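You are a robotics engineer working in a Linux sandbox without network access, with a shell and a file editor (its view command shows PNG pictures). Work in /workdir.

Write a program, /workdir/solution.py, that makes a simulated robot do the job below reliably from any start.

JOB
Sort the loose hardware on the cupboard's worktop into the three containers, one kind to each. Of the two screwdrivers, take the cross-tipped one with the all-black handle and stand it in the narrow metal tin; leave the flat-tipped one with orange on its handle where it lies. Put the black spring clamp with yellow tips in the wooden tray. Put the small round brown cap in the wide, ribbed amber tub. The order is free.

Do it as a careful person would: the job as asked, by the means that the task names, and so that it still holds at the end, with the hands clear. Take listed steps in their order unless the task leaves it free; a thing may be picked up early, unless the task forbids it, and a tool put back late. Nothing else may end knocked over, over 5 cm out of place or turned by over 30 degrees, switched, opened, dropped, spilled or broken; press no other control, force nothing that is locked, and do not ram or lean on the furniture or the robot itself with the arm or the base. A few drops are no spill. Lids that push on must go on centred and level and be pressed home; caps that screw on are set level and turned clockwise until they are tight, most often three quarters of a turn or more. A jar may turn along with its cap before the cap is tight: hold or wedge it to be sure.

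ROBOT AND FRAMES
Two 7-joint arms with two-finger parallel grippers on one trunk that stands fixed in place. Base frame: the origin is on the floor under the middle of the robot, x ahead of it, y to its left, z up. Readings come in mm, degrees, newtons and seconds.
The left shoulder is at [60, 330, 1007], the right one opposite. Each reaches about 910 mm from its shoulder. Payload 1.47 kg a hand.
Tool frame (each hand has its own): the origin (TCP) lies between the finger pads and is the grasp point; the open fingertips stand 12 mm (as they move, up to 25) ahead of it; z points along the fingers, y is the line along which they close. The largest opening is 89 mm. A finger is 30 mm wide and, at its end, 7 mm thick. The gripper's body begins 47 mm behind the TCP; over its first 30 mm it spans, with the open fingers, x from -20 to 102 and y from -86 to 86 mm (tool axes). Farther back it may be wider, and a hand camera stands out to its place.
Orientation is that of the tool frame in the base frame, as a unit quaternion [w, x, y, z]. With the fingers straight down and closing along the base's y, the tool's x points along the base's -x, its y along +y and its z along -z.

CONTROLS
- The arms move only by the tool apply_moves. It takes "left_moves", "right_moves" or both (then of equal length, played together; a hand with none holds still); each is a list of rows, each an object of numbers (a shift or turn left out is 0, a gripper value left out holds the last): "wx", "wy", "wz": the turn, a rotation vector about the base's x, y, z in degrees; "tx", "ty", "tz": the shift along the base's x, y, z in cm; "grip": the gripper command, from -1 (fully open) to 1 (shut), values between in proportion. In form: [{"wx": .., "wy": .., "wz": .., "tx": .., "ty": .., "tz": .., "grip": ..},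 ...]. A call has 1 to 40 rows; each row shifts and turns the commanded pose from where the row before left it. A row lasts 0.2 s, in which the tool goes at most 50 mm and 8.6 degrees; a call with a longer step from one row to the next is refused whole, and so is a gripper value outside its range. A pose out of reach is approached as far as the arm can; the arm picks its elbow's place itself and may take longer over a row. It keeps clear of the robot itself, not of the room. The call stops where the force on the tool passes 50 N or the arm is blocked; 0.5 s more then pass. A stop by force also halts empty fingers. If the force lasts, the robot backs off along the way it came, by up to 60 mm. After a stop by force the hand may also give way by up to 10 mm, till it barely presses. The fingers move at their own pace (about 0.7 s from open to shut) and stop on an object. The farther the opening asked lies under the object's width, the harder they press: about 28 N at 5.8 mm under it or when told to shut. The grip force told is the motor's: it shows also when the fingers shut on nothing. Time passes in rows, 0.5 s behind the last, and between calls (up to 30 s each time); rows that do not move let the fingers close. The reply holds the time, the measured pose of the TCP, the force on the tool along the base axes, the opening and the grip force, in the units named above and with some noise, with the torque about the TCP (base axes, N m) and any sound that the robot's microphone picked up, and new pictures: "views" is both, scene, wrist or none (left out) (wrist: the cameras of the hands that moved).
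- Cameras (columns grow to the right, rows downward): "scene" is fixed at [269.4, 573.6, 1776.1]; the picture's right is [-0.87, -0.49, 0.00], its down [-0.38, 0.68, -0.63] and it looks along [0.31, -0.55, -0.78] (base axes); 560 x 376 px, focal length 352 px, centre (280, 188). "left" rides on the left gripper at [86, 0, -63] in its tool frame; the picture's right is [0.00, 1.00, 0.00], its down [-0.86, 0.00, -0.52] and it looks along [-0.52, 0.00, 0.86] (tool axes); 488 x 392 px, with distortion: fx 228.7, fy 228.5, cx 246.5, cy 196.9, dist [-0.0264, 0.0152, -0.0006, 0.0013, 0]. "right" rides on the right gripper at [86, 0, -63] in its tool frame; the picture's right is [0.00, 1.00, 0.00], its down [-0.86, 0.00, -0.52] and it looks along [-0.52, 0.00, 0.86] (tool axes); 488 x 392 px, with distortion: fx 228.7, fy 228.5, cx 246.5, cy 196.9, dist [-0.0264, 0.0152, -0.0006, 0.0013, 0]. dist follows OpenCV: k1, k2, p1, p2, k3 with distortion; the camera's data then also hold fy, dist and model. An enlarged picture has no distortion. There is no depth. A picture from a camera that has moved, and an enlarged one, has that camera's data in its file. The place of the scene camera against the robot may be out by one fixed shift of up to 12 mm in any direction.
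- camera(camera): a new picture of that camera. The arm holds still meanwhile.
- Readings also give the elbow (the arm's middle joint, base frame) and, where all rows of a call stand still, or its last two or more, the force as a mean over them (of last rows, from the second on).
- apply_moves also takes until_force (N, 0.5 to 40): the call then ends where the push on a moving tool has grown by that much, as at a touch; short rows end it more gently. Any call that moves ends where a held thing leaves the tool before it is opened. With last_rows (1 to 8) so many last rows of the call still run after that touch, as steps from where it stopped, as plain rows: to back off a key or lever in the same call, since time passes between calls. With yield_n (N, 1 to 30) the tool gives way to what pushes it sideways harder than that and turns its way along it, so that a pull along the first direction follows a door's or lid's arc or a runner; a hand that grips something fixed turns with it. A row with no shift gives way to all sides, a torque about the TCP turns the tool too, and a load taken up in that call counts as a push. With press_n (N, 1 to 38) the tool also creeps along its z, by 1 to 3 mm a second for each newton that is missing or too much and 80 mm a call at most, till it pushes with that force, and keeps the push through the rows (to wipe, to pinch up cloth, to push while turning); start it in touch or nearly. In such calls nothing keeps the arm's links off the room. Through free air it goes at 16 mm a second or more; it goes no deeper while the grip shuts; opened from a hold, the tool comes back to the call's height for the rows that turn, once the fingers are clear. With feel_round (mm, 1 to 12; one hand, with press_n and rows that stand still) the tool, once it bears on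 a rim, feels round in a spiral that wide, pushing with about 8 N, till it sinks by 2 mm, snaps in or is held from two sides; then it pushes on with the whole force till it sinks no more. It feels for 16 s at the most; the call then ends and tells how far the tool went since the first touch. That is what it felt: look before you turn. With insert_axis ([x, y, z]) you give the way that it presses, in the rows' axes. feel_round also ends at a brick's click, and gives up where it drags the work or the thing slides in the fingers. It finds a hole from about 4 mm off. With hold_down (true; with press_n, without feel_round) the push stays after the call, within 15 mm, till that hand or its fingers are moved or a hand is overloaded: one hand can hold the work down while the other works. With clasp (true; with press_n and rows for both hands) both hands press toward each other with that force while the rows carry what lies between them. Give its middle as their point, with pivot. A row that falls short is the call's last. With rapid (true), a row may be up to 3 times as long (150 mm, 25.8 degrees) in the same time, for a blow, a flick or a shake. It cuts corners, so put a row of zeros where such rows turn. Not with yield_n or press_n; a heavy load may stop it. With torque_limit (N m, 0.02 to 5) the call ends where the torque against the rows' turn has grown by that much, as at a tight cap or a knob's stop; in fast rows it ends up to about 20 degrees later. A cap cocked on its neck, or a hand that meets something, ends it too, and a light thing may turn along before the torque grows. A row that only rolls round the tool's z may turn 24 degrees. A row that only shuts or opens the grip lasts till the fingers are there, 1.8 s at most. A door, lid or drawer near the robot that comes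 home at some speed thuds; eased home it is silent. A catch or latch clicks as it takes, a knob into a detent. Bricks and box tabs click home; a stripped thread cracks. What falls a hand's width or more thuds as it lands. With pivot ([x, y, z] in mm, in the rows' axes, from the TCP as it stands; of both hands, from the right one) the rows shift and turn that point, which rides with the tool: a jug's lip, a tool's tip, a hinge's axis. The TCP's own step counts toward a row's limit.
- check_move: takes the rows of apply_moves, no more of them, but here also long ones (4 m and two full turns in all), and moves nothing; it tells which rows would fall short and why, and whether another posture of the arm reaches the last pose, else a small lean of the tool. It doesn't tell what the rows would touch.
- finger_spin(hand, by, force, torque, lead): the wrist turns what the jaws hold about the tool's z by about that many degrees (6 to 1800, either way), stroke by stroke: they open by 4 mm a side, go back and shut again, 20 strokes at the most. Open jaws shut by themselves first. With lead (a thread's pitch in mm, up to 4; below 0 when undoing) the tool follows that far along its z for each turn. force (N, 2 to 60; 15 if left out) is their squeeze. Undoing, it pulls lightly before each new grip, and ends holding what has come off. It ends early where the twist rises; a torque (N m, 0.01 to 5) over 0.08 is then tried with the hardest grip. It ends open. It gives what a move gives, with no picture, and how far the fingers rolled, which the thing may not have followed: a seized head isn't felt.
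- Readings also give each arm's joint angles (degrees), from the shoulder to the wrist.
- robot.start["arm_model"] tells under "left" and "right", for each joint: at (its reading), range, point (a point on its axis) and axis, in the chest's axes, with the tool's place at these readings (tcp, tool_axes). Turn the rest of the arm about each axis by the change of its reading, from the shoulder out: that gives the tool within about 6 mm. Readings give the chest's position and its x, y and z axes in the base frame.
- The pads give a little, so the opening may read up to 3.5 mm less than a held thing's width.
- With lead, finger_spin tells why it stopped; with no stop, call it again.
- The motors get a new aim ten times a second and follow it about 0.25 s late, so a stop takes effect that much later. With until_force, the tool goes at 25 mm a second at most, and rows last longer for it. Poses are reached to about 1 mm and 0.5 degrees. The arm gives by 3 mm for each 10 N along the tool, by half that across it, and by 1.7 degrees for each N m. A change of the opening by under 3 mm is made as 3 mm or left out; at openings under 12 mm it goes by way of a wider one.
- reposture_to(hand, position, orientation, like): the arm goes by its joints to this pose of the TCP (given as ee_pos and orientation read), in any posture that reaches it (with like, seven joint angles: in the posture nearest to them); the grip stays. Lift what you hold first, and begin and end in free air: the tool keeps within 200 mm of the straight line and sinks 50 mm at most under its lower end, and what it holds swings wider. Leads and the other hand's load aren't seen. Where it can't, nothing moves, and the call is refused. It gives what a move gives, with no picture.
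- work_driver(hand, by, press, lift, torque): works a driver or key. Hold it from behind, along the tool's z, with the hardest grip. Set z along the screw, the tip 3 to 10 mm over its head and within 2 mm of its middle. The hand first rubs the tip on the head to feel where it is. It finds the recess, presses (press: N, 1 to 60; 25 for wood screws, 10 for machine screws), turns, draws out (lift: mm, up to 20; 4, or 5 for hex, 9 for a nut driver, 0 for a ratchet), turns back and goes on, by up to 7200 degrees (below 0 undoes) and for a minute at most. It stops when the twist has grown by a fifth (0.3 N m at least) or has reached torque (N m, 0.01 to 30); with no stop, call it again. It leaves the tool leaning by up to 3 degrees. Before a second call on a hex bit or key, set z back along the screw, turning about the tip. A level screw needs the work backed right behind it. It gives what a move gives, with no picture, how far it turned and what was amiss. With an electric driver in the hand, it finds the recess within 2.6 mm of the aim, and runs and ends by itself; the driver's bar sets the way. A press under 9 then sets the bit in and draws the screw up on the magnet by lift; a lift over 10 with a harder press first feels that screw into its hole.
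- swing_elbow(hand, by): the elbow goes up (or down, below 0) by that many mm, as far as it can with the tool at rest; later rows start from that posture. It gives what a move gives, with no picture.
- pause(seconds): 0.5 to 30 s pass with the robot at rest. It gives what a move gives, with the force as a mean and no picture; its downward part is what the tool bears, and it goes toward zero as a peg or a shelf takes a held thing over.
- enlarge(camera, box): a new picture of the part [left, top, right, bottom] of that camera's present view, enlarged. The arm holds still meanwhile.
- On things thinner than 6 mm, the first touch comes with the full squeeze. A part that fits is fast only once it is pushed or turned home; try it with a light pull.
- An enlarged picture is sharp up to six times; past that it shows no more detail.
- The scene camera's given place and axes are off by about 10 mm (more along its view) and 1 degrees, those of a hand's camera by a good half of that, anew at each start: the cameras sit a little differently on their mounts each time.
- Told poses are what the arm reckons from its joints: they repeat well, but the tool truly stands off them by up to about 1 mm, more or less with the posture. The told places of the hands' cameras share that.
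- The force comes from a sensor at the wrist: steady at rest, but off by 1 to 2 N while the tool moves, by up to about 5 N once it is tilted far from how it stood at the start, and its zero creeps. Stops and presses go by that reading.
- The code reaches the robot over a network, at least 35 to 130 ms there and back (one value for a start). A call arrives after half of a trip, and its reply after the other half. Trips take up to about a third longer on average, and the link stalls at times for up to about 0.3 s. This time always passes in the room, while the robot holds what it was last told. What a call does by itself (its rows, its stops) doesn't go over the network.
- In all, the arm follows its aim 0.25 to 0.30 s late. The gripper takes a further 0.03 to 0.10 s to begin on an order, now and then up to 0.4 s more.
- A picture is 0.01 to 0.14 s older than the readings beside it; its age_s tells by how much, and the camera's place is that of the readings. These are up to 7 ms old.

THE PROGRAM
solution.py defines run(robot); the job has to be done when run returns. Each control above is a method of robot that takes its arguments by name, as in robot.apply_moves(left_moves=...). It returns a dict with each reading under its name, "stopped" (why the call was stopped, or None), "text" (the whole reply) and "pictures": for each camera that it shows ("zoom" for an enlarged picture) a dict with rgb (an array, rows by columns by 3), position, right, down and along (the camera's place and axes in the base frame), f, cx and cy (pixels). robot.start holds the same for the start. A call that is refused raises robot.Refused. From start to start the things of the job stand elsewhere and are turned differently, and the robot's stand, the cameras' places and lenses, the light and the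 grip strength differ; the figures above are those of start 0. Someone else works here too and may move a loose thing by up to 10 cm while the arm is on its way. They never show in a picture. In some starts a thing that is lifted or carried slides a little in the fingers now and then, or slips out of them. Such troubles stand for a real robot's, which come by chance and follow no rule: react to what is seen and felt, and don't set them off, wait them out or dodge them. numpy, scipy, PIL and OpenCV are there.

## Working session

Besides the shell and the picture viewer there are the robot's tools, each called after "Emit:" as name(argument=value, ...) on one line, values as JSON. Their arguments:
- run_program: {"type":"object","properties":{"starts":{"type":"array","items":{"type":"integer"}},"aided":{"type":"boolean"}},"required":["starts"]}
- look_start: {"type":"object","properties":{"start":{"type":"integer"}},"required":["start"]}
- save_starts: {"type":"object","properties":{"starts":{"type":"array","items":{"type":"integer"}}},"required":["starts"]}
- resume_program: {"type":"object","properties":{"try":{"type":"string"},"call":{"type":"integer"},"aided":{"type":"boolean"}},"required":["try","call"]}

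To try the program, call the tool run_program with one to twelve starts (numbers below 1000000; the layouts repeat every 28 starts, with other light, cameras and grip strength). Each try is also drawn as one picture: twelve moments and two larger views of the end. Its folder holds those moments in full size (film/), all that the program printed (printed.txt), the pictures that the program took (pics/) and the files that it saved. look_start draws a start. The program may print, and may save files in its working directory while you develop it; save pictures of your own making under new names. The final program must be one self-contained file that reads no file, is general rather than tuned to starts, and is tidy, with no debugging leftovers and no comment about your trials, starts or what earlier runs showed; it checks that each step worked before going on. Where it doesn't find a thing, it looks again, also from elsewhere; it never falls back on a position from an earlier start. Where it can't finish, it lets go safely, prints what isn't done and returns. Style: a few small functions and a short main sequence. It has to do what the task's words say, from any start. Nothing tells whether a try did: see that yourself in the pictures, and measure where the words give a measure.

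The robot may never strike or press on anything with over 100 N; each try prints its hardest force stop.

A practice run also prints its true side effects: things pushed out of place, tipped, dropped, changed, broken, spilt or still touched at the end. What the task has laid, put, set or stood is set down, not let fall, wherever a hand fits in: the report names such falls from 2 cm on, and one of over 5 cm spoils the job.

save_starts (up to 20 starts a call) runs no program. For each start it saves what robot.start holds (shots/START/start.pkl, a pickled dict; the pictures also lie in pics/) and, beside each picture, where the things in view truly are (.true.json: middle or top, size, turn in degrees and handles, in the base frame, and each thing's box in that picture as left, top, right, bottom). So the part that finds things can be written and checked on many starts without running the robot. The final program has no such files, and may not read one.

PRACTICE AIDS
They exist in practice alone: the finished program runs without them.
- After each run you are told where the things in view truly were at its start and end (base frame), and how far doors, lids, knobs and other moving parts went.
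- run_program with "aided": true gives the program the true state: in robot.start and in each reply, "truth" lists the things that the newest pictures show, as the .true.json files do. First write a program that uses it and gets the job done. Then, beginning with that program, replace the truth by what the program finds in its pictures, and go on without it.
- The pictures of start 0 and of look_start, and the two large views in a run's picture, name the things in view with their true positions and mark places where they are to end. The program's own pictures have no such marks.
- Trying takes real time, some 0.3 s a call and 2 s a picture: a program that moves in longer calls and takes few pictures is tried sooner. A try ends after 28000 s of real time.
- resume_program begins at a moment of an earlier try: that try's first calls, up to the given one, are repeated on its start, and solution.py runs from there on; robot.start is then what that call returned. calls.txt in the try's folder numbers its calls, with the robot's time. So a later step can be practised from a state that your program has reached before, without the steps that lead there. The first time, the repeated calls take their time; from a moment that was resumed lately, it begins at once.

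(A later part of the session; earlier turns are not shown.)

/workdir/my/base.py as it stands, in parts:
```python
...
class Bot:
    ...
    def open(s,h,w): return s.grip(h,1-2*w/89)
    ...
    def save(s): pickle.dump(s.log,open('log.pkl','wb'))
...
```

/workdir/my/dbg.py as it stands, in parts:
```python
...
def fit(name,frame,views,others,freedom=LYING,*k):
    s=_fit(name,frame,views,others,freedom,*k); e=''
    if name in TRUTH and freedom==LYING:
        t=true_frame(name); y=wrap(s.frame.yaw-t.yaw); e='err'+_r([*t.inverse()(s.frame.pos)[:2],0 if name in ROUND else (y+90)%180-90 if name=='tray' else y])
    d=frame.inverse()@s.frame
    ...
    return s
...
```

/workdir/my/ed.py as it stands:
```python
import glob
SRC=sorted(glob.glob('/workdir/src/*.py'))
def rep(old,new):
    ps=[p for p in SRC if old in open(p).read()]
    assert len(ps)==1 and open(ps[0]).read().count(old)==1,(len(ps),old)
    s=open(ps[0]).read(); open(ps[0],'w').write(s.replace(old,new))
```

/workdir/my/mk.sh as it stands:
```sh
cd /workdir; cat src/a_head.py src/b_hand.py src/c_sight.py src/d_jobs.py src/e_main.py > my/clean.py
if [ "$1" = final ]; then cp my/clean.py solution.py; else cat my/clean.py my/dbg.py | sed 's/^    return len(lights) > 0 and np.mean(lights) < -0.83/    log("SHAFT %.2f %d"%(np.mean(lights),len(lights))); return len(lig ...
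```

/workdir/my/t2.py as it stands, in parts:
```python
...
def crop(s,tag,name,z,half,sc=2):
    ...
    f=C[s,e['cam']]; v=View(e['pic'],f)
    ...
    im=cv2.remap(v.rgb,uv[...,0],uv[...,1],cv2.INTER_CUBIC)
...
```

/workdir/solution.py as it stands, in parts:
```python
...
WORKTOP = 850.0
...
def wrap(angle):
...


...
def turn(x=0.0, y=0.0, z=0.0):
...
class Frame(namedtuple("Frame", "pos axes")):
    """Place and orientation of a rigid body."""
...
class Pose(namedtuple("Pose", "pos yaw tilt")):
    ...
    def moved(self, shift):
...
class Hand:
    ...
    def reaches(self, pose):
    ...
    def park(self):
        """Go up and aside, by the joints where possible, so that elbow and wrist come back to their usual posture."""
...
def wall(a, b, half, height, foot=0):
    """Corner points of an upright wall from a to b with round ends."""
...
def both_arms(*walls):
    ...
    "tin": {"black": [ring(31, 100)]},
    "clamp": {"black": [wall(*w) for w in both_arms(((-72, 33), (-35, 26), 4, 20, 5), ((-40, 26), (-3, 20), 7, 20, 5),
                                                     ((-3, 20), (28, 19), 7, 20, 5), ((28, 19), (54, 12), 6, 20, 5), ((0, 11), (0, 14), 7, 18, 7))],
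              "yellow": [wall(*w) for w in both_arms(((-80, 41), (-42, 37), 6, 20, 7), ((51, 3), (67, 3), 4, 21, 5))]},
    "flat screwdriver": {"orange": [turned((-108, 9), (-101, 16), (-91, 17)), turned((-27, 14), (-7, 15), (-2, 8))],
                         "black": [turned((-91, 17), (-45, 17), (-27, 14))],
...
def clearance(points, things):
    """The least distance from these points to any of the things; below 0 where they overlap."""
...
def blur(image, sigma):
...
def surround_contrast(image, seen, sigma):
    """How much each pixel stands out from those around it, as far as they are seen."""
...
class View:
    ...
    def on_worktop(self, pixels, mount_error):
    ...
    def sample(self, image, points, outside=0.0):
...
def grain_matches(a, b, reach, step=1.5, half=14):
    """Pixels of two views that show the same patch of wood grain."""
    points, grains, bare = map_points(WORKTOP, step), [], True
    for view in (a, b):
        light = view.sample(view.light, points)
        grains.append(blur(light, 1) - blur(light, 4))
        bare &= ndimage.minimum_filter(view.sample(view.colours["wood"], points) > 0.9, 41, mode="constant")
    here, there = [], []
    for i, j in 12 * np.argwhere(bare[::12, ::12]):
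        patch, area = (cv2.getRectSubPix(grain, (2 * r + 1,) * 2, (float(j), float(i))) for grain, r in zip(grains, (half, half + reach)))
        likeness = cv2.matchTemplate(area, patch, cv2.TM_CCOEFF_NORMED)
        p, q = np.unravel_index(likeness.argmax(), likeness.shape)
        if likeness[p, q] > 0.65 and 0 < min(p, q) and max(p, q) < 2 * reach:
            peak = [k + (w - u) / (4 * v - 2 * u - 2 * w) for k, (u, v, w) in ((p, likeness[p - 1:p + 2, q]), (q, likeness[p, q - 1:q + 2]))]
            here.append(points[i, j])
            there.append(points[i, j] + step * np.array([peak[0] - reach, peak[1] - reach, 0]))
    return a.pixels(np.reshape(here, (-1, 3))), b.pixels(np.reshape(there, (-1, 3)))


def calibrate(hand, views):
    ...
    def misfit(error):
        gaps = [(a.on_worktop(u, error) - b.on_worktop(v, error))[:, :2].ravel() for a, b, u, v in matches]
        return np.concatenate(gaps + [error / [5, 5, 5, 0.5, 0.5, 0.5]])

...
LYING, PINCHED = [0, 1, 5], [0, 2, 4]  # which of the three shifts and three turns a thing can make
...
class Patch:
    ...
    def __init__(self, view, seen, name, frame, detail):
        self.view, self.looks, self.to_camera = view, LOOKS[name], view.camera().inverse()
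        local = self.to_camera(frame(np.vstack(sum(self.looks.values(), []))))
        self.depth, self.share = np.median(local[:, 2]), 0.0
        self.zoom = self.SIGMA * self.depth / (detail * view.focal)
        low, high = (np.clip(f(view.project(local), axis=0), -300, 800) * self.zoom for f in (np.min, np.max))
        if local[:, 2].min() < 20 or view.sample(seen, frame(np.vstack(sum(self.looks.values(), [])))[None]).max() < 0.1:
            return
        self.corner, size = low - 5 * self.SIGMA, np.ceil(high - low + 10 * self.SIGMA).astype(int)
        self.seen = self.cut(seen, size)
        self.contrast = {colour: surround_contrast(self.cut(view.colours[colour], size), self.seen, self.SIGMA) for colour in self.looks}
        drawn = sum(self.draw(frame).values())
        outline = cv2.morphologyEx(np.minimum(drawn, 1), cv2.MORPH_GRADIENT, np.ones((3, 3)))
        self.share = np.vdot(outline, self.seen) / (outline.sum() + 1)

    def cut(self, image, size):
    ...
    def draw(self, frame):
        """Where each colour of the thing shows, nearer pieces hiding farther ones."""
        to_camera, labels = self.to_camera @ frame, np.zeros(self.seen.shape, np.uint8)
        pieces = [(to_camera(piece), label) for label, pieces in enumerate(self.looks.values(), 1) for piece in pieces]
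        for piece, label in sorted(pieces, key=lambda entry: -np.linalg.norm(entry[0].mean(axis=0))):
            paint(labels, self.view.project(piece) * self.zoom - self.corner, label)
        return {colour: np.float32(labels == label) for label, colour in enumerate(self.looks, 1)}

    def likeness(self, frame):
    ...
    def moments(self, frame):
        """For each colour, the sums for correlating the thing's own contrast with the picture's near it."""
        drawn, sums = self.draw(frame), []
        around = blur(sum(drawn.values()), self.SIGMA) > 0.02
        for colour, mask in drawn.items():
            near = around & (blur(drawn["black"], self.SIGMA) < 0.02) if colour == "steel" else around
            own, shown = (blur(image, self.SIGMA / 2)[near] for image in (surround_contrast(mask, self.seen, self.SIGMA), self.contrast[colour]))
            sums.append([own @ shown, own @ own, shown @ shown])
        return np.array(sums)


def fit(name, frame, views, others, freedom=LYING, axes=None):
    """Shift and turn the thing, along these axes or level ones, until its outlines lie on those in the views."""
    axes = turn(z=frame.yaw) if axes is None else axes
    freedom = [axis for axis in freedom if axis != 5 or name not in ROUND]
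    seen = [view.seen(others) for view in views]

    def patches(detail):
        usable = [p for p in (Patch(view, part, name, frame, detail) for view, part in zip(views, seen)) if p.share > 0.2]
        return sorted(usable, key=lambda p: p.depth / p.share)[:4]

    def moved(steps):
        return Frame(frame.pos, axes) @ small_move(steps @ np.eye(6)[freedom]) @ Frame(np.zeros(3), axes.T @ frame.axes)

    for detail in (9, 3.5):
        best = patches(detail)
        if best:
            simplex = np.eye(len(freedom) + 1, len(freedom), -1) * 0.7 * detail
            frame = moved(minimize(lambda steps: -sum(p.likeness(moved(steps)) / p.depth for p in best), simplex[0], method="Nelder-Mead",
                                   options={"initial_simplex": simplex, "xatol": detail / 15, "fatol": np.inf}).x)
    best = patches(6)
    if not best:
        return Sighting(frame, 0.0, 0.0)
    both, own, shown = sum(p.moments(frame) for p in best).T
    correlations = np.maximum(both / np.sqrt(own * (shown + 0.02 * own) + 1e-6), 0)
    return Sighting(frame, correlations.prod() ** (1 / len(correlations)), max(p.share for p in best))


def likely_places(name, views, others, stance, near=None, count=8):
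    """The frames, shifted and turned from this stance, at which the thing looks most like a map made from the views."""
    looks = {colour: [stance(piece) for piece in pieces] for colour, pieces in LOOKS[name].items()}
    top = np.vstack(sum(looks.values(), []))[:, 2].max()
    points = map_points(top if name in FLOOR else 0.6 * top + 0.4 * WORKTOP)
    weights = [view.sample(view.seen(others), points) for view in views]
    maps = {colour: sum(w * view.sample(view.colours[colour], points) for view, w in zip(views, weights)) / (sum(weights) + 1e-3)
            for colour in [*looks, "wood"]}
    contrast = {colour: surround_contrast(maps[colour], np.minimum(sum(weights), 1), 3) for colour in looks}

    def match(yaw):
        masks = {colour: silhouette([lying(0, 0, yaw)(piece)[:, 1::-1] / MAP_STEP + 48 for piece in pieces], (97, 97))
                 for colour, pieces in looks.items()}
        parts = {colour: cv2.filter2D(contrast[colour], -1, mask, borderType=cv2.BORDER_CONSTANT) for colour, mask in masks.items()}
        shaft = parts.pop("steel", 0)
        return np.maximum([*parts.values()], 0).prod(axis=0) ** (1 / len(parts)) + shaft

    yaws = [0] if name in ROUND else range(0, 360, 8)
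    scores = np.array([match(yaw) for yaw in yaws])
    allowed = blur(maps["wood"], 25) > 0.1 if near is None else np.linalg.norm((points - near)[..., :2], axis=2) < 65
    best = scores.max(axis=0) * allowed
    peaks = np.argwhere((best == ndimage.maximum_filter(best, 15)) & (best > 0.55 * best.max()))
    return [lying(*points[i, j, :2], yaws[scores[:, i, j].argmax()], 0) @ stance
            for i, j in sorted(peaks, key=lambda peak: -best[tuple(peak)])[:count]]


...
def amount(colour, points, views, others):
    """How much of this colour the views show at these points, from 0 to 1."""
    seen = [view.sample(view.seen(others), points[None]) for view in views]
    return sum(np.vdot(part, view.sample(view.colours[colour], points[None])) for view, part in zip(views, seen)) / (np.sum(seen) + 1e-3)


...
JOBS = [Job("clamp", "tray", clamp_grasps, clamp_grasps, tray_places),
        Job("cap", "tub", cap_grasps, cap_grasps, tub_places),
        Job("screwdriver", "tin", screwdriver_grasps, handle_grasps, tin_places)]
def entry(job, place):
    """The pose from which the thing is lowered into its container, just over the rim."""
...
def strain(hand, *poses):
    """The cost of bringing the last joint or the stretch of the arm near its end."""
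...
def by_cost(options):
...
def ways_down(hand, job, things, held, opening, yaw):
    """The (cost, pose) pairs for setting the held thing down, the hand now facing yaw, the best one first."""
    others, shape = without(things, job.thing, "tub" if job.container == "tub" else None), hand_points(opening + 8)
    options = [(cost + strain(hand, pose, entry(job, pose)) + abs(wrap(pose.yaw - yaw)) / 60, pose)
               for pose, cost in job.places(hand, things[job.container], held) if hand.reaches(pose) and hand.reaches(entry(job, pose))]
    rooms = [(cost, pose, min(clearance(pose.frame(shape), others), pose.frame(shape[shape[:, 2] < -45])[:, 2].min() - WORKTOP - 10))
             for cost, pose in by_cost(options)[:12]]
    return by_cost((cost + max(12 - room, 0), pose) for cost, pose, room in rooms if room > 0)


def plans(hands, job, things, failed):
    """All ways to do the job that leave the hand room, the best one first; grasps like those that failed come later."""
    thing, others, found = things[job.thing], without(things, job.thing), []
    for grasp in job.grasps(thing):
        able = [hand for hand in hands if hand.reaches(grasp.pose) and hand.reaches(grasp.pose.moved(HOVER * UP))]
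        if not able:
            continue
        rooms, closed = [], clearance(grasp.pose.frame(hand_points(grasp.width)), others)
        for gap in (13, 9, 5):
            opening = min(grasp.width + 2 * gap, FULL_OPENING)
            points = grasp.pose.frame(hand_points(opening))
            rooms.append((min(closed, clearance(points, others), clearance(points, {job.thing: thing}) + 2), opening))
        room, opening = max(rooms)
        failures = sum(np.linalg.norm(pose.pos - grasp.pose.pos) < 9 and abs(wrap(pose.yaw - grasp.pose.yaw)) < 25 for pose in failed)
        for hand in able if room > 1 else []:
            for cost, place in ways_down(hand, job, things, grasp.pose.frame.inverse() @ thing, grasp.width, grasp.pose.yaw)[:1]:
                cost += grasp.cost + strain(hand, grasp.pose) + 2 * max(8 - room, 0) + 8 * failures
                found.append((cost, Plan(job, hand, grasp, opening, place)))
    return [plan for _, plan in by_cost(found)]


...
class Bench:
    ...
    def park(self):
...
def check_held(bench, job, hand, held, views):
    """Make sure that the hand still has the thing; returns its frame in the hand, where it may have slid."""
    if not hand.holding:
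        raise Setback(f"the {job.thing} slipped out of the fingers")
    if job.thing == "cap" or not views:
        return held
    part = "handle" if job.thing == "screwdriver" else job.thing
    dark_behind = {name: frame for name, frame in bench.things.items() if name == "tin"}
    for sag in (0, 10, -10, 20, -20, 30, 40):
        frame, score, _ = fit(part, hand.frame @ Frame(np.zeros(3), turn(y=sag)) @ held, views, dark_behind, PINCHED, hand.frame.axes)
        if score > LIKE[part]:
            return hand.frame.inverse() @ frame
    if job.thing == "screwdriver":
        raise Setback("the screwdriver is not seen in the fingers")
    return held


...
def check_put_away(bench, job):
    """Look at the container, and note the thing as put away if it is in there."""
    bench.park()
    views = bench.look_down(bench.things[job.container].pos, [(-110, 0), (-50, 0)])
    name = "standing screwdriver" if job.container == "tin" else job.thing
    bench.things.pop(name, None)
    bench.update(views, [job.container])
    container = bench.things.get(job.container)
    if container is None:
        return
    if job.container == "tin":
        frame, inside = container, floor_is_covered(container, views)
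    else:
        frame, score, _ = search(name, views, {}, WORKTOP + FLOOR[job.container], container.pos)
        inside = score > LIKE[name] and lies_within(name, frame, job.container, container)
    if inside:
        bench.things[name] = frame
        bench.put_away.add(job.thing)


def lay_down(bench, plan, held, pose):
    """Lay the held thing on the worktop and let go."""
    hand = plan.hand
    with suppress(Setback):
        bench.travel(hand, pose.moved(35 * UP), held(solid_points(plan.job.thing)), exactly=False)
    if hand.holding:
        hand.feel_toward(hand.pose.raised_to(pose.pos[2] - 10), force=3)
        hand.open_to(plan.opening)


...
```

```bash
cd /workdir && cp -r src my/src_019 && python3 - <<'E'
exec(open('my/ed.py').read())
rep('''    "clamp": {"black": [wall(*w) for w in both_arms(((-72, 33), (-35, 26), 4, 20, 5), ((-40, 26), (-3, 20), 7, 20, 5),
                                                     ((-3, 20), (28, 19), 7, 20, 5), ((28, 19), (54, 12), 6, 20, 5), ((0, 11), (0, 14), 7, 18, 7))],
''','''    "clamp": {"black": [wall(*w) for w in both_arms(((-72, 33), (-35, 26), 4, 20, 5), ((-40, 26), (-3, 20), 7, 20, 5),
                                                    ((-3, 20), (28, 19), 7, 20, 5), ((28, 19), (54, 12), 6, 20, 5),
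                                                    ((0, 11), (0, 14), 7, 18, 7))],
''')
rep('''        patch, area = (cv2.getRectSubPix(grain, (2 * r + 1,) * 2, (float(j), float(i))) for grain, r in zip(grains, (half, half + reach)))
''','''        patch, area = (cv2.getRectSubPix(grain, (2 * r + 1,) * 2, (float(j), float(i)))
                       for grain, r in zip(grains, (half, half + reach)))
''')
rep('''            peak = [k + (w - u) / (4 * v - 2 * u - 2 * w) for k, (u, v, w) in ((p, likeness[p - 1:p + 2, q]), (q, likeness[p, q - 1:q + 2]))]
''','''            peak = [k + (w - u) / (4 * v - 2 * u - 2 * w)
                    for k, (u, v, w) in ((p, likeness[p - 1:p + 2, q]), (q, likeness[p, q - 1:q + 2]))]
''')
rep('''        gaps = [(a.on_worktop(u, error) - b.on_worktop(v, error))[:, :2].ravel() for a, b, u, v in matches]
        return np.concatenate(gaps + [error''','''        misses = [(a.on_worktop(u, error) - b.on_worktop(v, error))[:, :2].ravel() for a, b, u, v in matches]
        return np.concatenate(misses + [error''')
rep('''        self.contrast = {colour: surround_contrast(self.cut(view.colours[colour], size), self.seen, self.SIGMA) for colour in self.looks}
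''','''        self.contrast = {colour: surround_contrast(self.cut(view.colours[colour], size), self.seen, self.SIGMA)
                         for colour in self.looks}
''')
rep('''        local = self.to_camera(frame(np.vstack(sum(self.looks.values(), []))))
''','''        corners = frame(np.vstack(sum(self.looks.values(), [])))
        local = self.to_camera(corners)
''')
rep('''view.sample(seen, frame(np.vstack(sum(self.looks.values(), [])))[None]).max() < 0.1''','''view.sample(seen, corners[None]).max() < 0.1''')
rep('''for label, pieces in enumerate(self.looks.values(), 1) for piece in pieces]''','''for label, group in enumerate(self.looks.values(), 1) for piece in group]''')
rep('''            own, shown = (blur(image, self.SIGMA / 2)[near] for image in (surround_contrast(mask, self.seen, self.SIGMA), self.contrast[colour]))
''','''            own, shown = (blur(image, self.SIGMA / 2)[near]
                          for image in (surround_contrast(mask, self.seen, self.SIGMA), self.contrast[colour]))
''')
rep('''            frame = moved(minimize(lambda steps: -sum(p.likeness(moved(steps)) / p.depth for p in best), simplex[0], method="Nelder-Mead",
                                   options={"initial_simplex": simplex, "xatol": detail / 15, "fatol": np.inf}).x)
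''','''            options = {"initial_simplex": simplex, "xatol": detail / 15, "fatol": np.inf}
            frame = moved(minimize(lambda steps: -sum(p.likeness(moved(steps)) / p.depth for p in best), simplex[0],
                                   method="Nelder-Mead", options=options).x)
''')
rep('''    maps = {colour: sum(w * view.sample(view.colours[colour], points) for view, w in zip(views, weights)) / (sum(weights) + 1e-3)
            for colour in [*looks, "wood"]}
    contrast = {colour: surround_contrast(maps[colour], np.minimum(sum(weights), 1), 3) for colour in looks}
''','''    total = sum(weights)
    maps = {colour: sum(w * view.sample(view.colours[colour], points) for view, w in zip(views, weights)) / (total + 1e-3)
            for colour in [*looks, "wood"]}
    contrast = {colour: surround_contrast(maps[colour], np.minimum(total, 1), 3) for colour in looks}
''')
rep('''        parts = {colour: cv2.filter2D(contrast[colour], -1, mask, borderType=cv2.BORDER_CONSTANT) for colour, mask in masks.items()}
''','''        parts = {colour: cv2.filter2D(contrast[colour], -1, masks[colour], borderType=cv2.BORDER_CONSTANT) for colour in looks}
''')
rep('''    return sum(np.vdot(part, view.sample(view.colours[colour], points[None])) for view, part in zip(views, seen)) / (np.sum(seen) + 1e-3)
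''','''    shown = [view.sample(view.colours[colour], points[None]) for view in views]
    return np.vdot(seen, shown) / (np.sum(seen) + 1e-3)
''')
rep('''    options = [(cost + strain(hand, pose, entry(job, pose)) + abs(wrap(pose.yaw - yaw)) / 60, pose)
               for pose, cost in job.places(hand, things[job.container], held) if hand.reaches(pose) and hand.reaches(entry(job, pose))]
    rooms = [(cost, pose, min(clearance(pose.frame(shape), others), pose.frame(shape[shape[:, 2] < -45])[:, 2].min() - WORKTOP - 10))
             for cost, pose in by_cost(options)[:12]]
''','''    body = shape[shape[:, 2] < -45]
    options = [(cost + strain(hand, pose, entry(job, pose)) + abs(wrap(pose.yaw - yaw)) / 60, pose)
               for pose, cost in job.places(hand, things[job.container], held)
               if hand.reaches(pose) and hand.reaches(entry(job, pose))]
    rooms = [(cost, pose, min(clearance(pose.frame(shape), others), pose.frame(body)[:, 2].min() - WORKTOP - 10))
             for cost, pose in by_cost(options)[:12]]
''')
rep('''        failures = sum(np.linalg.norm(pose.pos - grasp.pose.pos) < 9 and abs(wrap(pose.yaw - grasp.pose.yaw)) < 25 for pose in failed)
''','''        failures = sum(np.linalg.norm(pose.pos - grasp.pose.pos) < 9 and abs(wrap(pose.yaw - grasp.pose.yaw)) < 25
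                       for pose in failed)
''')
rep('''        frame, score, _ = fit(part, hand.frame @ Frame(np.zeros(3), turn(y=sag)) @ held, views, dark_behind, PINCHED, hand.frame.axes)
''','''        guess = hand.frame @ Frame(np.zeros(3), turn(y=sag)) @ held
        frame, score, _ = fit(part, guess, views, dark_behind, PINCHED, hand.frame.axes)
''')
rep('''    bench.park()
    for job in JOBS:
        if job.thing not in bench.put_away:
            print(f"Not done: the {job.thing} is not in the {job.container} ({troubles.get(job.thing, 'it is not to be seen there')}).")''','''    with suppress(Setback):
        bench.park()
    for job in JOBS:
        if job.thing not in bench.put_away:
            why = troubles.get(job.thing, "it is not to be seen there")
            print(f"Not done: the {job.thing} is not in the {job.container} ({why}).")''')
E
sh my/mk.sh final; awk 'length>130{print FNR": "length}' solution.py; python3 -c "import solution"; cat my/dbg.py | head -70; ls
```

```text
1132 my/clean.py


# ---- DEBUG (not in the final file)
import pickle, time, traceback
def log(*a): print(*a,file=open('trace.txt','a'))
TRUTH={}; PICS=[]
NAMES={'cross screwdriver':'screwdriver','spring clamp':'clamp','lid':'cap','swab tin':'tin','wooden tray':'tray','wax tub':'tub','amber glue tub':'tub','flat screwdriver':'flat screwdriver'}
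def note_truth(rep):
    for t in rep.get('truth',[]):
        n=NAMES.get(t['name'])
        if n and ('centre' in t or n not in TRUTH or 'centre' not in TRUTH[n] or n in('tub','tin')):
            c=t.get('centre',t.get('top')); o=TRUTH.get(n)
            if o and 'centre' in o and 'centre' not in t and np.hypot(*np.subtract(c,o['centre'])[:2])<2: continue
            TRUTH[n]=t
def true_frame(n):
    t=TRUTH[n]; c=t.get('centre',t.get('top')); yaw=t['yaw'] if 'centre' in t else 90
    f=lying(c[0],c[1],yaw)
    return Frame(f((8,-22.5,0)),f.axes) if n=='clamp' else f
def _r(a): return '['+' '.join(str(int(round(v))) for v in a)+']'
class Spy:
    def __init__(s,robot): s.r=robot; s.start=robot.start; s.Refused=robot.Refused; s.n=0; s.st=dict(robot.start); note_truth(robot.start)
    def __getattr__(s,k):
        def f(**kw):
            rep=getattr(s.r,k)(**kw); s.n+=1; note_truth(rep); s.st.update(rep)
            if k=='apply_moves':
                h='left' if 'left_moves' in kw else 'right'; rows=kw[h+'_moves']
                log(f"#{s.n} t={rep['t']} {h[0]} n={len(rows)}",'g=%.2f'%rows[-1]['grip'] if 'grip' in rows[-1] else '', 'uf' if 'until_force' in kw else '',_r(rep[h+'_ee_pos']),'j',_r(rep[h+'_joint angles']),'el',_r(rep[h+'_elbow']),'w',rep[h+'_width'],rep[h+'_finger_force'],'F',rep[h+'_force'],(rep['stopped'] or '')[11:70],*[f'{a}={b}' for a,b in rep.items() if 'sound' in a])
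            elif k=='reposture_to': h=kw['hand']; log(f'#{s.n} swing',h[0],_r(rep[h+'_joint angles']),_r(rep[h+'_elbow']),rep['stopped'] or '')
            elif k=='check_move':
                if 'fall short' in rep['text']: log(f'#{s.n} check',rep['text'][:160])
            elif rep.get('pictures'):
                log(f'#{s.n} pic {len(PICS)}',kw['camera'])
                PICS.append(dict(n=s.n,cam=kw.get('camera'),box=kw.get('box'),pic=list(rep['pictures'].values())[0],truth=dict(TRUTH),seen=[t['name'] for t in rep.get('truth',[])],st={a:b for a,b in s.st.items() if a not in('pictures','truth','text','arm_model')}))
            return rep
        return f
_fit=fit
def fit(name,frame,views,others,freedom=LYING,*k):
    s=_fit(name,frame,views,others,freedom,*k); e=''
    if name in TRUTH and freedom==LYING:
        t=true_frame(name); y=wrap(s.frame.yaw-t.yaw); e='err'+_r([*t.inverse()(s.frame.pos)[:2],0 if name in ROUND else (y+90)%180-90 if name=='tray' else y])
    d=frame.inverse()@s.frame
    if s.share: log(f'  fit {name} {s.score:.2f}/{s.share:.1f}',_r([*s.frame.pos,s.frame.yaw]),'d',_r([*d.pos,*Rotation.from_matrix(d.axes).as_rotvec(degrees=True)]),e,'by',sys._getframe(2 if '<' in sys._getframe(1).f_code.co_name else 1).f_code.co_name)
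    return s
import sys
_cal=calibrate
def calibrate(hand,views): _cal(hand,views); log('CAL',hand.side,np.round(hand.mount_error,2).tolist()); PICS[-1]['cal']=hand.mount_error
_cp=choose_plan
def choose_plan(b,job):
    p=_cp(b,job); g=p.grasp.pose; log('PLAN',job.thing,p.job.container,p.hand.side,_r([*g.pos,g.yaw,g.tilt]),p.grasp.width,p.opening,'->',_r([*p.place.pos,p.place.yaw,p.place.tilt])); return p
def _sb(s,*a): Exception.__init__(s,*a); log('SETBACK',*a); print('sb:','slip' if 'left the tool' in a[0] else a[0][4:34] if a[0][0]=='t' else a[0])
Setback.__init__=_sb
_run=run
def run(robot):
    try: _run(Spy(robot))
    finally: pickle.dump(PICS,open('log.pkl','wb'))
my
pics
runs
shots
solution.py
src
start0
```

Emit:
run_program(starts=[100,101,102,103,104,105,106,107,108,109,110,111], aided=false)

```text
start 100: the program ran to its end; ended at 241 s after 155 calls; force stops 0; side effects: none; picture: runs/020_start100/film.png
truly, at the start (base frame, mm): cross screwdriver middle [487.0, -124.0, 865.0], turned 100.0 degrees; swab tin top [640.0, -167.0, 853.0], turned 90.0 degrees; spring clamp middle [507.0, 306.0, 863.0], turned 60.0 degrees; wooden tray top [660.0, 13.0, 858.0], turned 88.0 degrees; lid middle [520.0, -317.0, 858.0], turned 90.0 degrees; wax tub top [796.0, -298.0, 862.0], turned 7.0 degrees; swab tin middle [640.0, -167.0, 900.0], turned 90.0 degrees
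truly, at the end (base frame, mm): cross screwdriver middle [633.0, -168.0, 955.0], turned -159.0 degrees; swab tin top [639.0, -167.0, 853.0], turned 90.0 degrees; spring clamp middle [634.0, 20.0, 871.0], turned 90.0 degrees; wooden tray top [660.0, 13.0, 858.0], turned 88.0 degrees; lid middle [828.0, -296.0, 870.0], turned 93.0 degrees; wax tub top [797.0, -298.0, 862.0], turned 7.0 degrees
truly, parts that move: right glue cupboard door turns from 0 (shut) to 108 (open) degrees: 0 at the start, 0 to 0 on the way, 0 at the end

start 101: the program ran to its end; ended at 269 s after 191 calls; force stops 0; side effects: none; picture: runs/020_start101/film.png
truly, at the start (base frame, mm): cross screwdriver middle [479.0, -4.0, 865.0], turned 77.0 degrees; swab tin top [640.0, -41.0, 853.0], turned 90.0 degrees; spring clamp middle [459.0, 199.0, 864.0], turned -78.0 degrees; wooden tray top [660.0, 139.0, 858.0], turned 88.0 degrees; lid middle [520.0, -191.0, 858.0], turned 90.0 degrees; swab tin middle [640.0, -41.0, 900.0], turned 90.0 degrees; wooden tray middle [660.0, 139.0, 875.0], turned 90.0 degrees
truly, at the end (base frame, mm): cross screwdriver middle [633.0, -43.0, 955.0], turned -154.0 degrees; swab tin top [639.0, -41.0, 853.0], turned 90.0 degrees; spring clamp middle [676.0, 142.0, 871.0], turned -90.0 degrees; wooden tray top [660.0, 139.0, 858.0], turned 88.0 degrees; lid middle [762.0, -237.0, 870.0], turned 98.0 degrees; teaspoon middle [550.0, -500.0, 857.0], turned 170.0 degrees
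truly, parts that move: left glue cupboard door turns from 0 (shut) to 108 (open) degrees: 0 at the start, 0 to 0 on the way, 0 at the end; right glue cupboard door turns from 0 (shut) to 108 (open) degrees: 0 at the start, 0 to 0 on the way, 0 at the end

start 102: the program ran to its end; ended at 260 s after 183 calls; force stops 0; side effects: none; picture: runs/020_start102/film.png
truly, at the start (base frame, mm): cross screwdriver middle [467.0, -149.0, 865.0], turned 95.0 degrees; swab tin top [590.0, -142.0, 853.0], turned 90.0 degrees; spring clamp middle [575.0, 233.0, 863.0], turned -167.0 degrees; wooden tray top [610.0, 38.0, 858.0], turned 88.0 degrees; lid middle [470.0, -292.0, 858.0], turned 90.0 degrees; wax tub top [630.0, -302.0, 862.0], turned 90.0 degrees; swab tin middle [590.0, -142.0, 900.0], turned 90.0 degrees; wooden tray middle [610.0, 38.0, 875.0], turned 90.0 degrees; amber glue tub middle [630.0, -302.0, 907.0], turned 90.0 degrees
truly, at the end (base frame, mm): cross screwdriver middle [585.0, -144.0, 955.0], turned -158.0 degrees; swab tin top [590.0, -142.0, 853.0], turned 90.0 degrees; spring clamp middle [589.0, 39.0, 871.0], turned 90.0 degrees; wooden tray top [610.0, 38.0, 858.0], turned 88.0 degrees; lid middle [654.0, -304.0, 870.0], turned 48.0 degrees; wax tub top [632.0, -303.0, 862.0], turned 90.0 degrees; teaspoon middle [500.0, -550.0, 857.0], turned 170.0 degrees; amber glue tub middle [632.0, -303.0, 907.0], turned 90.0 degrees
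truly, parts that move: left glue cupboard door turns from 0 (shut) to 108 (open) degrees: 0 at the start, 0 to 0 on the way, 0 at the end; right glue cupboard door turns from 0 (shut) to 108 (open) degrees: 0 at the start, 0 to 0 on the way, 0 at the end

start 103: the program ran to its end; ended at 228 s after 156 calls; force stops 0; side effects: none; picture: runs/020_start103/film.png
truly, at the start (base frame, mm): cross screwdriver middle [425.0, 70.0, 865.0], turned 77.0 degrees; swab tin top [590.0, -30.0, 853.0], turned 90.0 degrees; spring clamp middle [535.0, 404.0, 863.0], turned 81.0 degrees; wooden tray top [610.0, 150.0, 858.0], turned 88.0 degrees; lid middle [470.0, -180.0, 858.0], turned 90.0 degrees; wax tub top [728.0, -253.0, 862.0], turned -70.0 degrees; swab tin middle [590.0, -30.0, 900.0], turned 90.0 degrees; wooden tray middle [610.0, 150.0, 875.0], turned 90.0 degrees
truly, at the end (base frame, mm): cross screwdriver middle [583.0, -26.0, 955.0], turned 147.0 degrees; swab tin top [590.0, -30.0, 853.0], turned 90.0 degrees; spring clamp middle [588.0, 151.0, 871.0], turned 92.0 degrees; wooden tray top [610.0, 150.0, 858.0], turned 88.0 degrees; lid middle [753.0, -252.0, 870.0], turned 96.0 degrees; wax tub top [730.0, -253.0, 862.0], turned -70.0 degrees; teaspoon middle [500.0, -500.0, 857.0], turned 170.0 degrees
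truly, parts that move: right glue cupboard door turns from 0 (shut) to 108 (open) degrees: 0 at the start, 0 to 0 on the way, 0 at the end

start 104: the program ran to its end; ended at 435 s after 297 calls; force stops 0; side effects: none; picture: runs/020_start104/film.png
truly, at the start (base frame, mm): cross screwdriver middle [515.0, 0.0, 865.0], turned 84.0 degrees; swab tin top [640.0, -65.0, 853.0], turned 90.0 degrees; spring clamp middle [474.0, 248.0, 863.0], turned -46.0 degrees; wooden tray top [660.0, 115.0, 858.0], turned 88.0 degrees; lid middle [520.0, -215.0, 858.0], turned 90.0 degrees; wax tub top [799.0, -323.0, 862.0], turned -73.0 degrees; swab tin middle [640.0, -65.0, 900.0], turned 90.0 degrees; wooden tray middle [660.0, 115.0, 875.0], turned 90.0 degrees
truly, at the end (base frame, mm): cross screwdriver middle [630.0, -60.0, 955.0], turned 147.0 degrees; swab tin top [640.0, -65.0, 853.0], turned 90.0 degrees; spring clamp middle [674.0, 106.0, 871.0], turned -97.0 degrees; wooden tray top [660.0, 115.0, 858.0], turned 88.0 degrees; lid middle [829.0, -323.0, 870.0], turned 79.0 degrees; wax tub top [800.0, -323.0, 862.0], turned -73.0 degrees
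truly, parts that move: left glue cupboard door turns from 0 (shut) to 108 (open) degrees: 0 at the start, 0 to 0 on the way, 0 at the end; right glue cupboard door turns from 0 (shut) to 108 (open) degrees: 0 at the start, 0 to 0 on the way, 0 at the end

start 105: the program ran to its end; ended at 272 s after 177 calls; force stops 0; side effects: none; picture: runs/020_start105/film.png
truly, at the start (base frame, mm): cross screwdriver middle [465.0, -70.0, 865.0], turned -75.0 degrees; swab tin top [693.0, 0.0, 853.0], turned 90.0 degrees; spring clamp middle [625.0, 328.0, 863.0], turned 175.0 degrees; wooden tray top [713.0, 180.0, 858.0], turned 88.0 degrees; lid middle [573.0, -150.0, 858.0], turned 90.0 degrees; swab tin middle [693.0, 0.0, 900.0], turned 90.0 degrees
truly, at the end (base frame, mm): cross screwdriver middle [689.0, -2.0, 955.0], turned -151.0 degrees; swab tin top [693.0, 0.0, 853.0], turned 90.0 degrees; spring clamp middle [682.0, 183.0, 871.0], turned 92.0 degrees; wooden tray top [713.0, 180.0, 858.0], turned 88.0 degrees; lid middle [783.0, -233.0, 870.0], turned 97.0 degrees; teaspoon middle [550.0, -500.0, 857.0], turned 170.0 degrees
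truly, parts that move: right glue cupboard door turns from 0 (shut) to 108 (open) degrees: 0 at the start, 0 to 0 on the way, 0 at the end

start 106: the program ran to its end; ended at 246 s after 167 calls; force stops 0; side effects: none; picture: runs/020_start106/film.png
truly, at the start (base frame, mm): cross screwdriver middle [508.0, -95.0, 865.0], turned -102.0 degrees; swab tin top [690.0, -93.0, 853.0], turned 90.0 degrees; spring clamp middle [530.0, 171.0, 863.0], turned -39.0 degrees; wooden tray top [710.0, 87.0, 858.0], turned 88.0 degrees; lid middle [570.0, -243.0, 858.0], turned 90.0 degrees; wooden tray middle [710.0, 87.0, 875.0], turned 90.0 degrees
truly, at the end (base frame, mm): cross screwdriver middle [685.0, -94.0, 955.0], turned -158.0 degrees; swab tin top [690.0, -93.0, 853.0], turned 90.0 degrees; spring clamp middle [730.0, 92.0, 871.0], turned -78.0 degrees; wooden tray top [710.0, 87.0, 858.0], turned 88.0 degrees; lid middle [771.0, -296.0, 870.0], turned 92.0 degrees; wax tub top [746.0, -299.0, 862.0], turned -79.0 degrees
truly, parts that move: left glue cupboard door turns from 0 (shut) to 108 (open) degrees: 0 at the start, 0 to 0 on the way, 0 at the end; right glue cupboard door turns from 0 (shut) to 108 (open) degrees: 0 at the start, 0 to 0 on the way, 0 at the end

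start 107: the program ran to its end; ended at 271 s after 186 calls; force stops 0; side effects: none; picture: runs/020_start107/film.png
truly, at the start (base frame, mm): cross screwdriver middle [451.0, -98.0, 865.0], turned 109.0 degrees; swab tin top [590.0, -140.0, 853.0], turned 90.0 degrees; spring clamp middle [448.0, 143.0, 863.0], turned -124.0 degrees; wooden tray top [610.0, 40.0, 858.0], turned 88.0 degrees; lid middle [470.0, -290.0, 858.0], turned 90.0 degrees; wooden tray middle [610.0, 40.0, 875.0], turned 90.0 degrees; swab tin middle [590.0, -140.0, 900.0], turned 90.0 degrees
truly, at the end (base frame, mm): cross screwdriver middle [582.0, -142.0, 955.0], turned -158.0 degrees; swab tin top [589.0, -140.0, 853.0], turned 90.0 degrees; spring clamp middle [580.0, 46.0, 871.0], turned 90.0 degrees; wooden tray top [610.0, 40.0, 858.0], turned 88.0 degrees; lid middle [680.0, -313.0, 870.0], turned 92.0 degrees; wax tub top [656.0, -313.0, 862.0], turned 98.0 degrees; teaspoon middle [500.0, -550.0, 857.0], turned 170.0 degrees
truly, parts that move: left glue cupboard door turns from 0 (shut) to 108 (open) degrees: 0 at the start, 0 to 0 on the way, 0 at the end; right glue cupboard door turns from 0 (shut) to 108 (open) degrees: 0 at the start, 0 to 0 on the way, 0 at the end

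start 108: the program ran to its end; ended at 261 s after 181 calls; force stops 0; side effects: none; picture: runs/020_start108/film.png
truly, at the start (base frame, mm): cross screwdriver middle [460.0, -84.0, 865.0], turned 90.0 degrees; swab tin top [590.0, -104.0, 853.0], turned 90.0 degrees; spring clamp middle [437.0, 227.0, 863.0], turned -49.0 degrees; wooden tray top [610.0, 76.0, 858.0], turned 88.0 degrees; lid middle [470.0, -254.0, 858.0], turned 90.0 degrees; swab tin middle [590.0, -104.0, 900.0], turned 90.0 degrees; amber glue tub middle [630.0, -264.0, 907.0], turned 90.0 degrees
truly, at the end (base frame, mm): cross screwdriver middle [586.0, -99.0, 955.0], turned 141.0 degrees; swab tin top [590.0, -104.0, 853.0], turned 90.0 degrees; spring clamp middle [634.0, 75.0, 871.0], turned -91.0 degrees; wooden tray top [610.0, 76.0, 858.0], turned 88.0 degrees; lid middle [654.0, -264.0, 870.0], turned 52.0 degrees; wax tub top [632.0, -264.0, 862.0], turned 90.0 degrees; teaspoon middle [500.0, -500.0, 857.0], turned 170.0 degrees
truly, parts that move: left glue cupboard door turns from 0 (shut) to 108 (open) degrees: 0 at the start, 0 to 0 on the way, 0 at the end

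start 109: the program ran to its end; ended at 231 s after 155 calls; force stops 0; side effects: none; picture: runs/020_start109/film.png
truly, at the start (base frame, mm): cross screwdriver middle [431.0, -64.0, 865.0], turned 58.0 degrees; swab tin top [590.0, -93.0, 853.0], turned 90.0 degrees; spring clamp middle [434.0, 162.0, 863.0], turned -175.0 degrees; wooden tray top [610.0, 87.0, 858.0], turned 88.0 degrees; lid middle [470.0, -243.0, 858.0], turned 90.0 degrees; wooden tray middle [610.0, 87.0, 875.0], turned 90.0 degrees; swab tin middle [590.0, -93.0, 900.0], turned 90.0 degrees; amber glue tub middle [630.0, -253.0, 907.0], turned 90.0 degrees
truly, at the end (base frame, mm): cross screwdriver middle [581.0, -96.0, 955.0], turned -154.0 degrees; swab tin top [590.0, -93.0, 853.0], turned 90.0 degrees; spring clamp middle [578.0, 94.0, 871.0], turned 90.0 degrees; wooden tray top [610.0, 87.0, 858.0], turned 88.0 degrees; lid middle [654.0, -249.0, 870.0], turned 54.0 degrees; wax tub top [632.0, -252.0, 862.0], turned 90.0 degrees; teaspoon middle [500.0, -500.0, 857.0], turned 170.0 degrees
truly, parts that move: left glue cupboard door turns from 0 (shut) to 108 (open) degrees: 0 at the start, 0 to 0 on the way, 0 at the end; right glue cupboard door turns from 0 (shut) to 108 (open) degrees: 0 at the start, 0 to 0 on the way, 0 at the end

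start 110: the program ran to its end; ended at 235 s after 155 calls; force stops 0; side effects: none; picture: runs/020_start110/film.png
truly, at the start (base frame, mm): cross screwdriver middle [457.0, -167.0, 865.0], turned 81.0 degrees; swab tin top [640.0, -151.0, 853.0], turned 90.0 degrees; spring clamp middle [524.0, 230.0, 863.0], turned -78.0 degrees; wooden tray top [660.0, 29.0, 858.0], turned 88.0 degrees; lid middle [520.0, -301.0, 858.0], turned 90.0 degrees; wax tub top [809.0, -335.0, 862.0], turned -70.0 degrees; wooden tray middle [660.0, 29.0, 875.0], turned 90.0 degrees; swab tin middle [640.0, -151.0, 900.0], turned 90.0 degrees
truly, at the end (base frame, mm): cross screwdriver middle [633.0, -149.0, 955.0], turned -161.0 degrees; swab tin top [639.0, -151.0, 853.0], turned 90.0 degrees; spring clamp middle [674.0, 32.0, 871.0], turned -90.0 degrees; wooden tray top [660.0, 29.0, 858.0], turned 88.0 degrees; lid middle [846.0, -333.0, 870.0], turned 90.0 degrees; wax tub top [810.0, -335.0, 862.0], turned -70.0 degrees
truly, parts that move: left glue cupboard door turns from 0 (shut) to 108 (open) degrees: 0 at the start, 0 to 0 on the way, 0 at the end; right glue cupboard door turns from 0 (shut) to 108 (open) degrees: 0 at the start, 0 to 0 on the way, 0 at the end

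start 111: the program ran to its end; ended at 235 s after 155 calls; force stops 0; side effects: none; picture: runs/020_start111/film.png
truly, at the start (base frame, mm): cross screwdriver middle [530.0, -65.0, 865.0], turned -87.0 degrees; swab tin top [640.0, -88.0, 853.0], turned 90.0 degrees; spring clamp middle [459.0, 253.0, 863.0], turned 76.0 degrees; wooden tray top [660.0, 92.0, 858.0], turned 88.0 degrees; lid middle [520.0, -238.0, 858.0], turned 90.0 degrees; wax tub top [812.0, -251.0, 862.0], turned 151.0 degrees; swab tin middle [640.0, -88.0, 900.0], turned 90.0 degrees; wooden tray middle [660.0, 92.0, 875.0], turned 90.0 degrees
truly, at the end (base frame, mm): cross screwdriver middle [633.0, -90.0, 955.0], turned -156.0 degrees; swab tin top [640.0, -88.0, 853.0], turned 90.0 degrees; spring clamp middle [629.0, 97.0, 871.0], turned 91.0 degrees; wooden tray top [660.0, 92.0, 858.0], turned 88.0 degrees; lid middle [859.0, -245.0, 870.0], turned 97.0 degrees; wax tub top [813.0, -250.0, 862.0], turned 151.0 degrees; teaspoon middle [550.0, -550.0, 857.0], turned 170.0 degrees
truly, parts that move: left glue cupboard door turns from 0 (shut) to 108 (open) degrees: 0 at the start, 0 to 0 on the way, 0 at the end; right glue cupboard door turns from 0 (shut) to 108 (open) degrees: 0 at the start, 0 to 0 on the way, 0 at the end
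```

```bash
cd /workdir && wc -c runs/020_start*/printed.txt | tail -13 | tr '\n' ' '; echo; ls runs/020_start104 runs/020_start104/film; sed -n 1,6p runs/020_start104/calls.txt | cut -c1-220; grep -c "" runs/020_start*/calls.txt | tr '\n' ' '; echo; grep -il "left the tool\|stopp\|thud" runs/020_start*/calls.txt
```

```text
0 runs/020_start100/printed.txt 0 runs/020_start101/printed.txt 0 runs/020_start102/printed.txt 0 runs/020_start103/printed.txt 0 runs/020_start104/printed.txt 0 runs/020_start105/printed.txt 0 runs/020_start106/printed.txt 0 runs/020_start107/printed.txt 0 runs/020_start108/printed.txt 0 runs/020_start109/printed.txt 0 runs/020_start110/printed.txt 0 runs/020_start111/printed.txt 0 total 
runs/020_start104:
calls.txt
film
film.png
pics
printed.txt
solution.py

runs/020_start104/film:
00_0s.png
01_22s.png
02_57s.png
03_77s.png
04_104s.png
05_127s.png
06_169s.png
07_202s.png
08_254s.png
09_302s.png
10_377s.png
11_435s.png
1 3.5 s reposture_to
2 6.9 s reposture_to
3 7.0 s check_move
4 11.2 s apply_moves
5 11.2 s enlarge
6 11.3 s check_move
runs/020_start100/calls.txt:155 runs/020_start101/calls.txt:191 runs/020_start102/calls.txt:183 runs/020_start103/calls.txt:156 runs/020_start104/calls.txt:297 runs/020_start105/calls.txt:177 runs/020_start106/calls.txt:167 runs/020_start107/calls.txt:186 runs/020_start108/calls.txt:181 runs/020_start109/calls.txt:155 runs/020_start110/calls.txt:155 runs/020_start111/calls.txt:155 
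```

View /workdir/runs/020_start104/film.png

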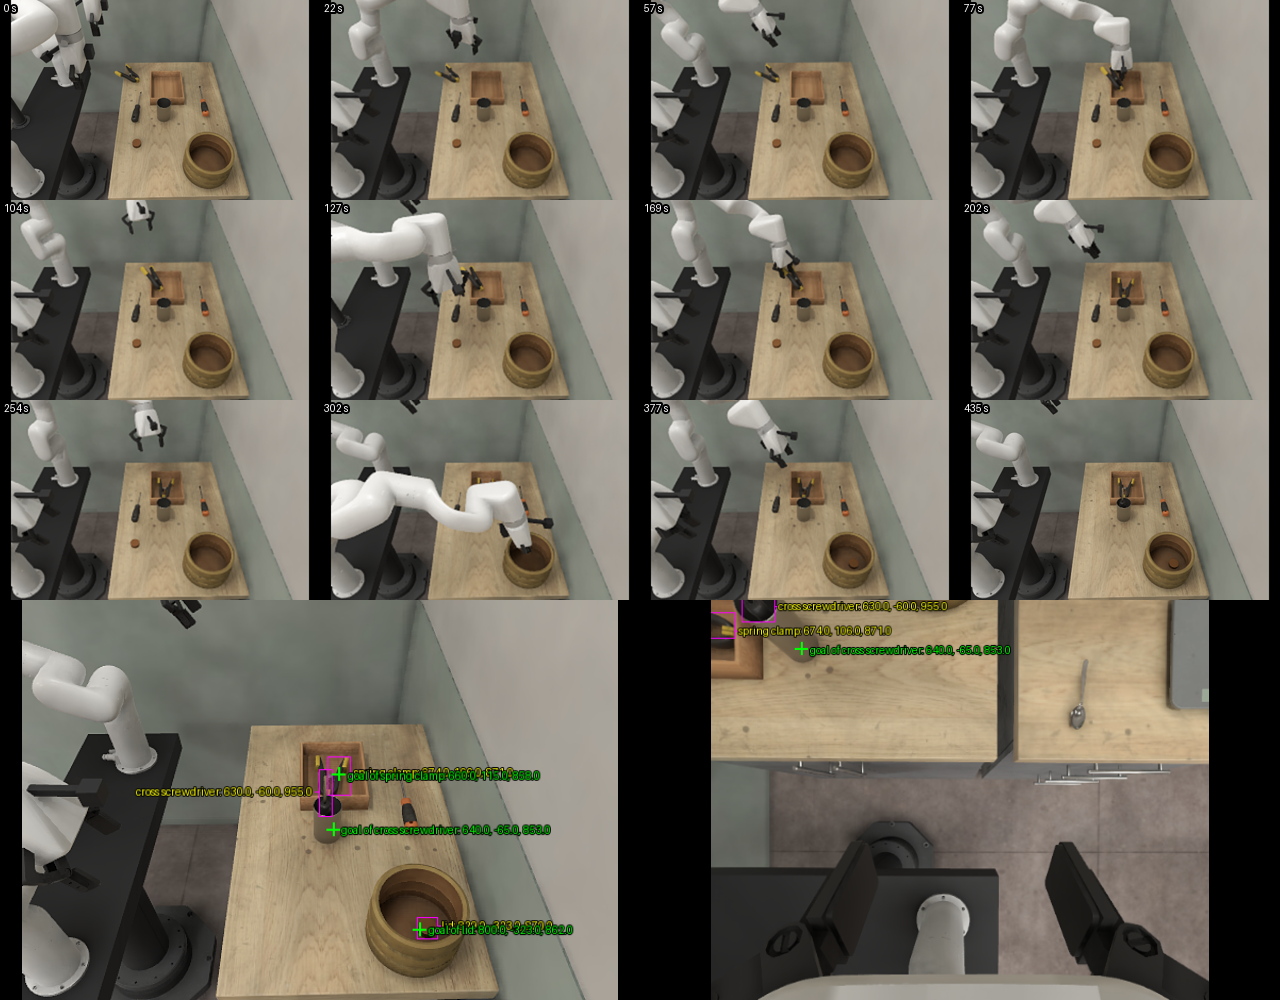

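```bash
cd /workdir && python3 - <<'E'
from PIL import Image, ImageDraw
import glob
W=Image.new('RGB',(6*240,4*260))
for k,s in enumerate(range(100,112)):
    fs=sorted(glob.glob(f'runs/020_start{s}/film/*.png'))
    for r,f in enumerate((fs[0],fs[-1])):
        im=Image.open(f).convert('RGB'); w,h=im.size
        im=im.crop((int(w*.28),int(h*.2),int(w*.88),h)).resize((240,260))
        ImageDraw.Draw(im).text((3,3),f'{s} '+('start','end')[r],fill=(255,255,0))
        W.paste(im,(k%6*240,(k//6*2+r)*260))
W.save('my/ends020.png'); print(w,h)
E
for s in 100 101 102 103 104 105 106 107 108; do echo -n "$s: "; awk '{printf "%s", substr($4,1,1)}' runs/020_start$s/calls.txt | sed 's/ca/m/g' | cut -c26-; echo; done
```

```text
640 400
100: emmeaeaaemmeemaaaaaararmaemearmememmeaeaammeemaaaaaararmaemearmememmeaeaammeemaaaaaaararmaemear

101: emmeaeaaemmeemaaaaaararmaemearmememmeaeaammeemaaaaaararmaemearmememmeaearmemearmaememmeaeaammeemmeemmeemaaaaaaararmaemear

102: emmeaearmaememememmeaeaaemmeemmeemaaaaaararmaemearmememmeaeaammeemaaaaaararmaemearmememmeaeaammeemaaaaaaararmaemear

103: emmeaeaaemmeemaaaaaararmaemearmememmeaeaammeemaaaaaararmaemearmemeccmmeaeaammeemaaaaaaararmemear

104: emmeaeaaemarmaemearmemememearmemememearmememememememmeaeaaemmeemaaaaararmaemearmememmeaeaamarmaemearmemememermememememememmeaeaammeemaaaaaararmaemearmememmeaaarmememememmeaeaammaeemaaaaaaararmemear

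105: emmeaearmaememememmeaeaaemmeemaaaaaararmaemearmememmeaeaammeemaaaaaararmaemearmemecmmeaeaammeemaaaaaaararmemear

106: emmeaeaaemmeemmeemmeemaaaaaararmaemearmememmeaeaammeemaaaaaararmaemearmememmeaeaammeemaaaaaaararmaemear

107: eccmmeaearmaemememememecmmeaeaaemmeemaaaaaararmaemearmememmeaeaammeemaaaaaararmaemearmememmeaeaammeemaaaaaaararmaemear

108: emmeaeaaemmeemaaaaaararmaemearmememmeaeaammeemaaaaaararmaemearmememmeaaarmaemearmemecccmmeaeaammeemaaaaaaararmemear
```

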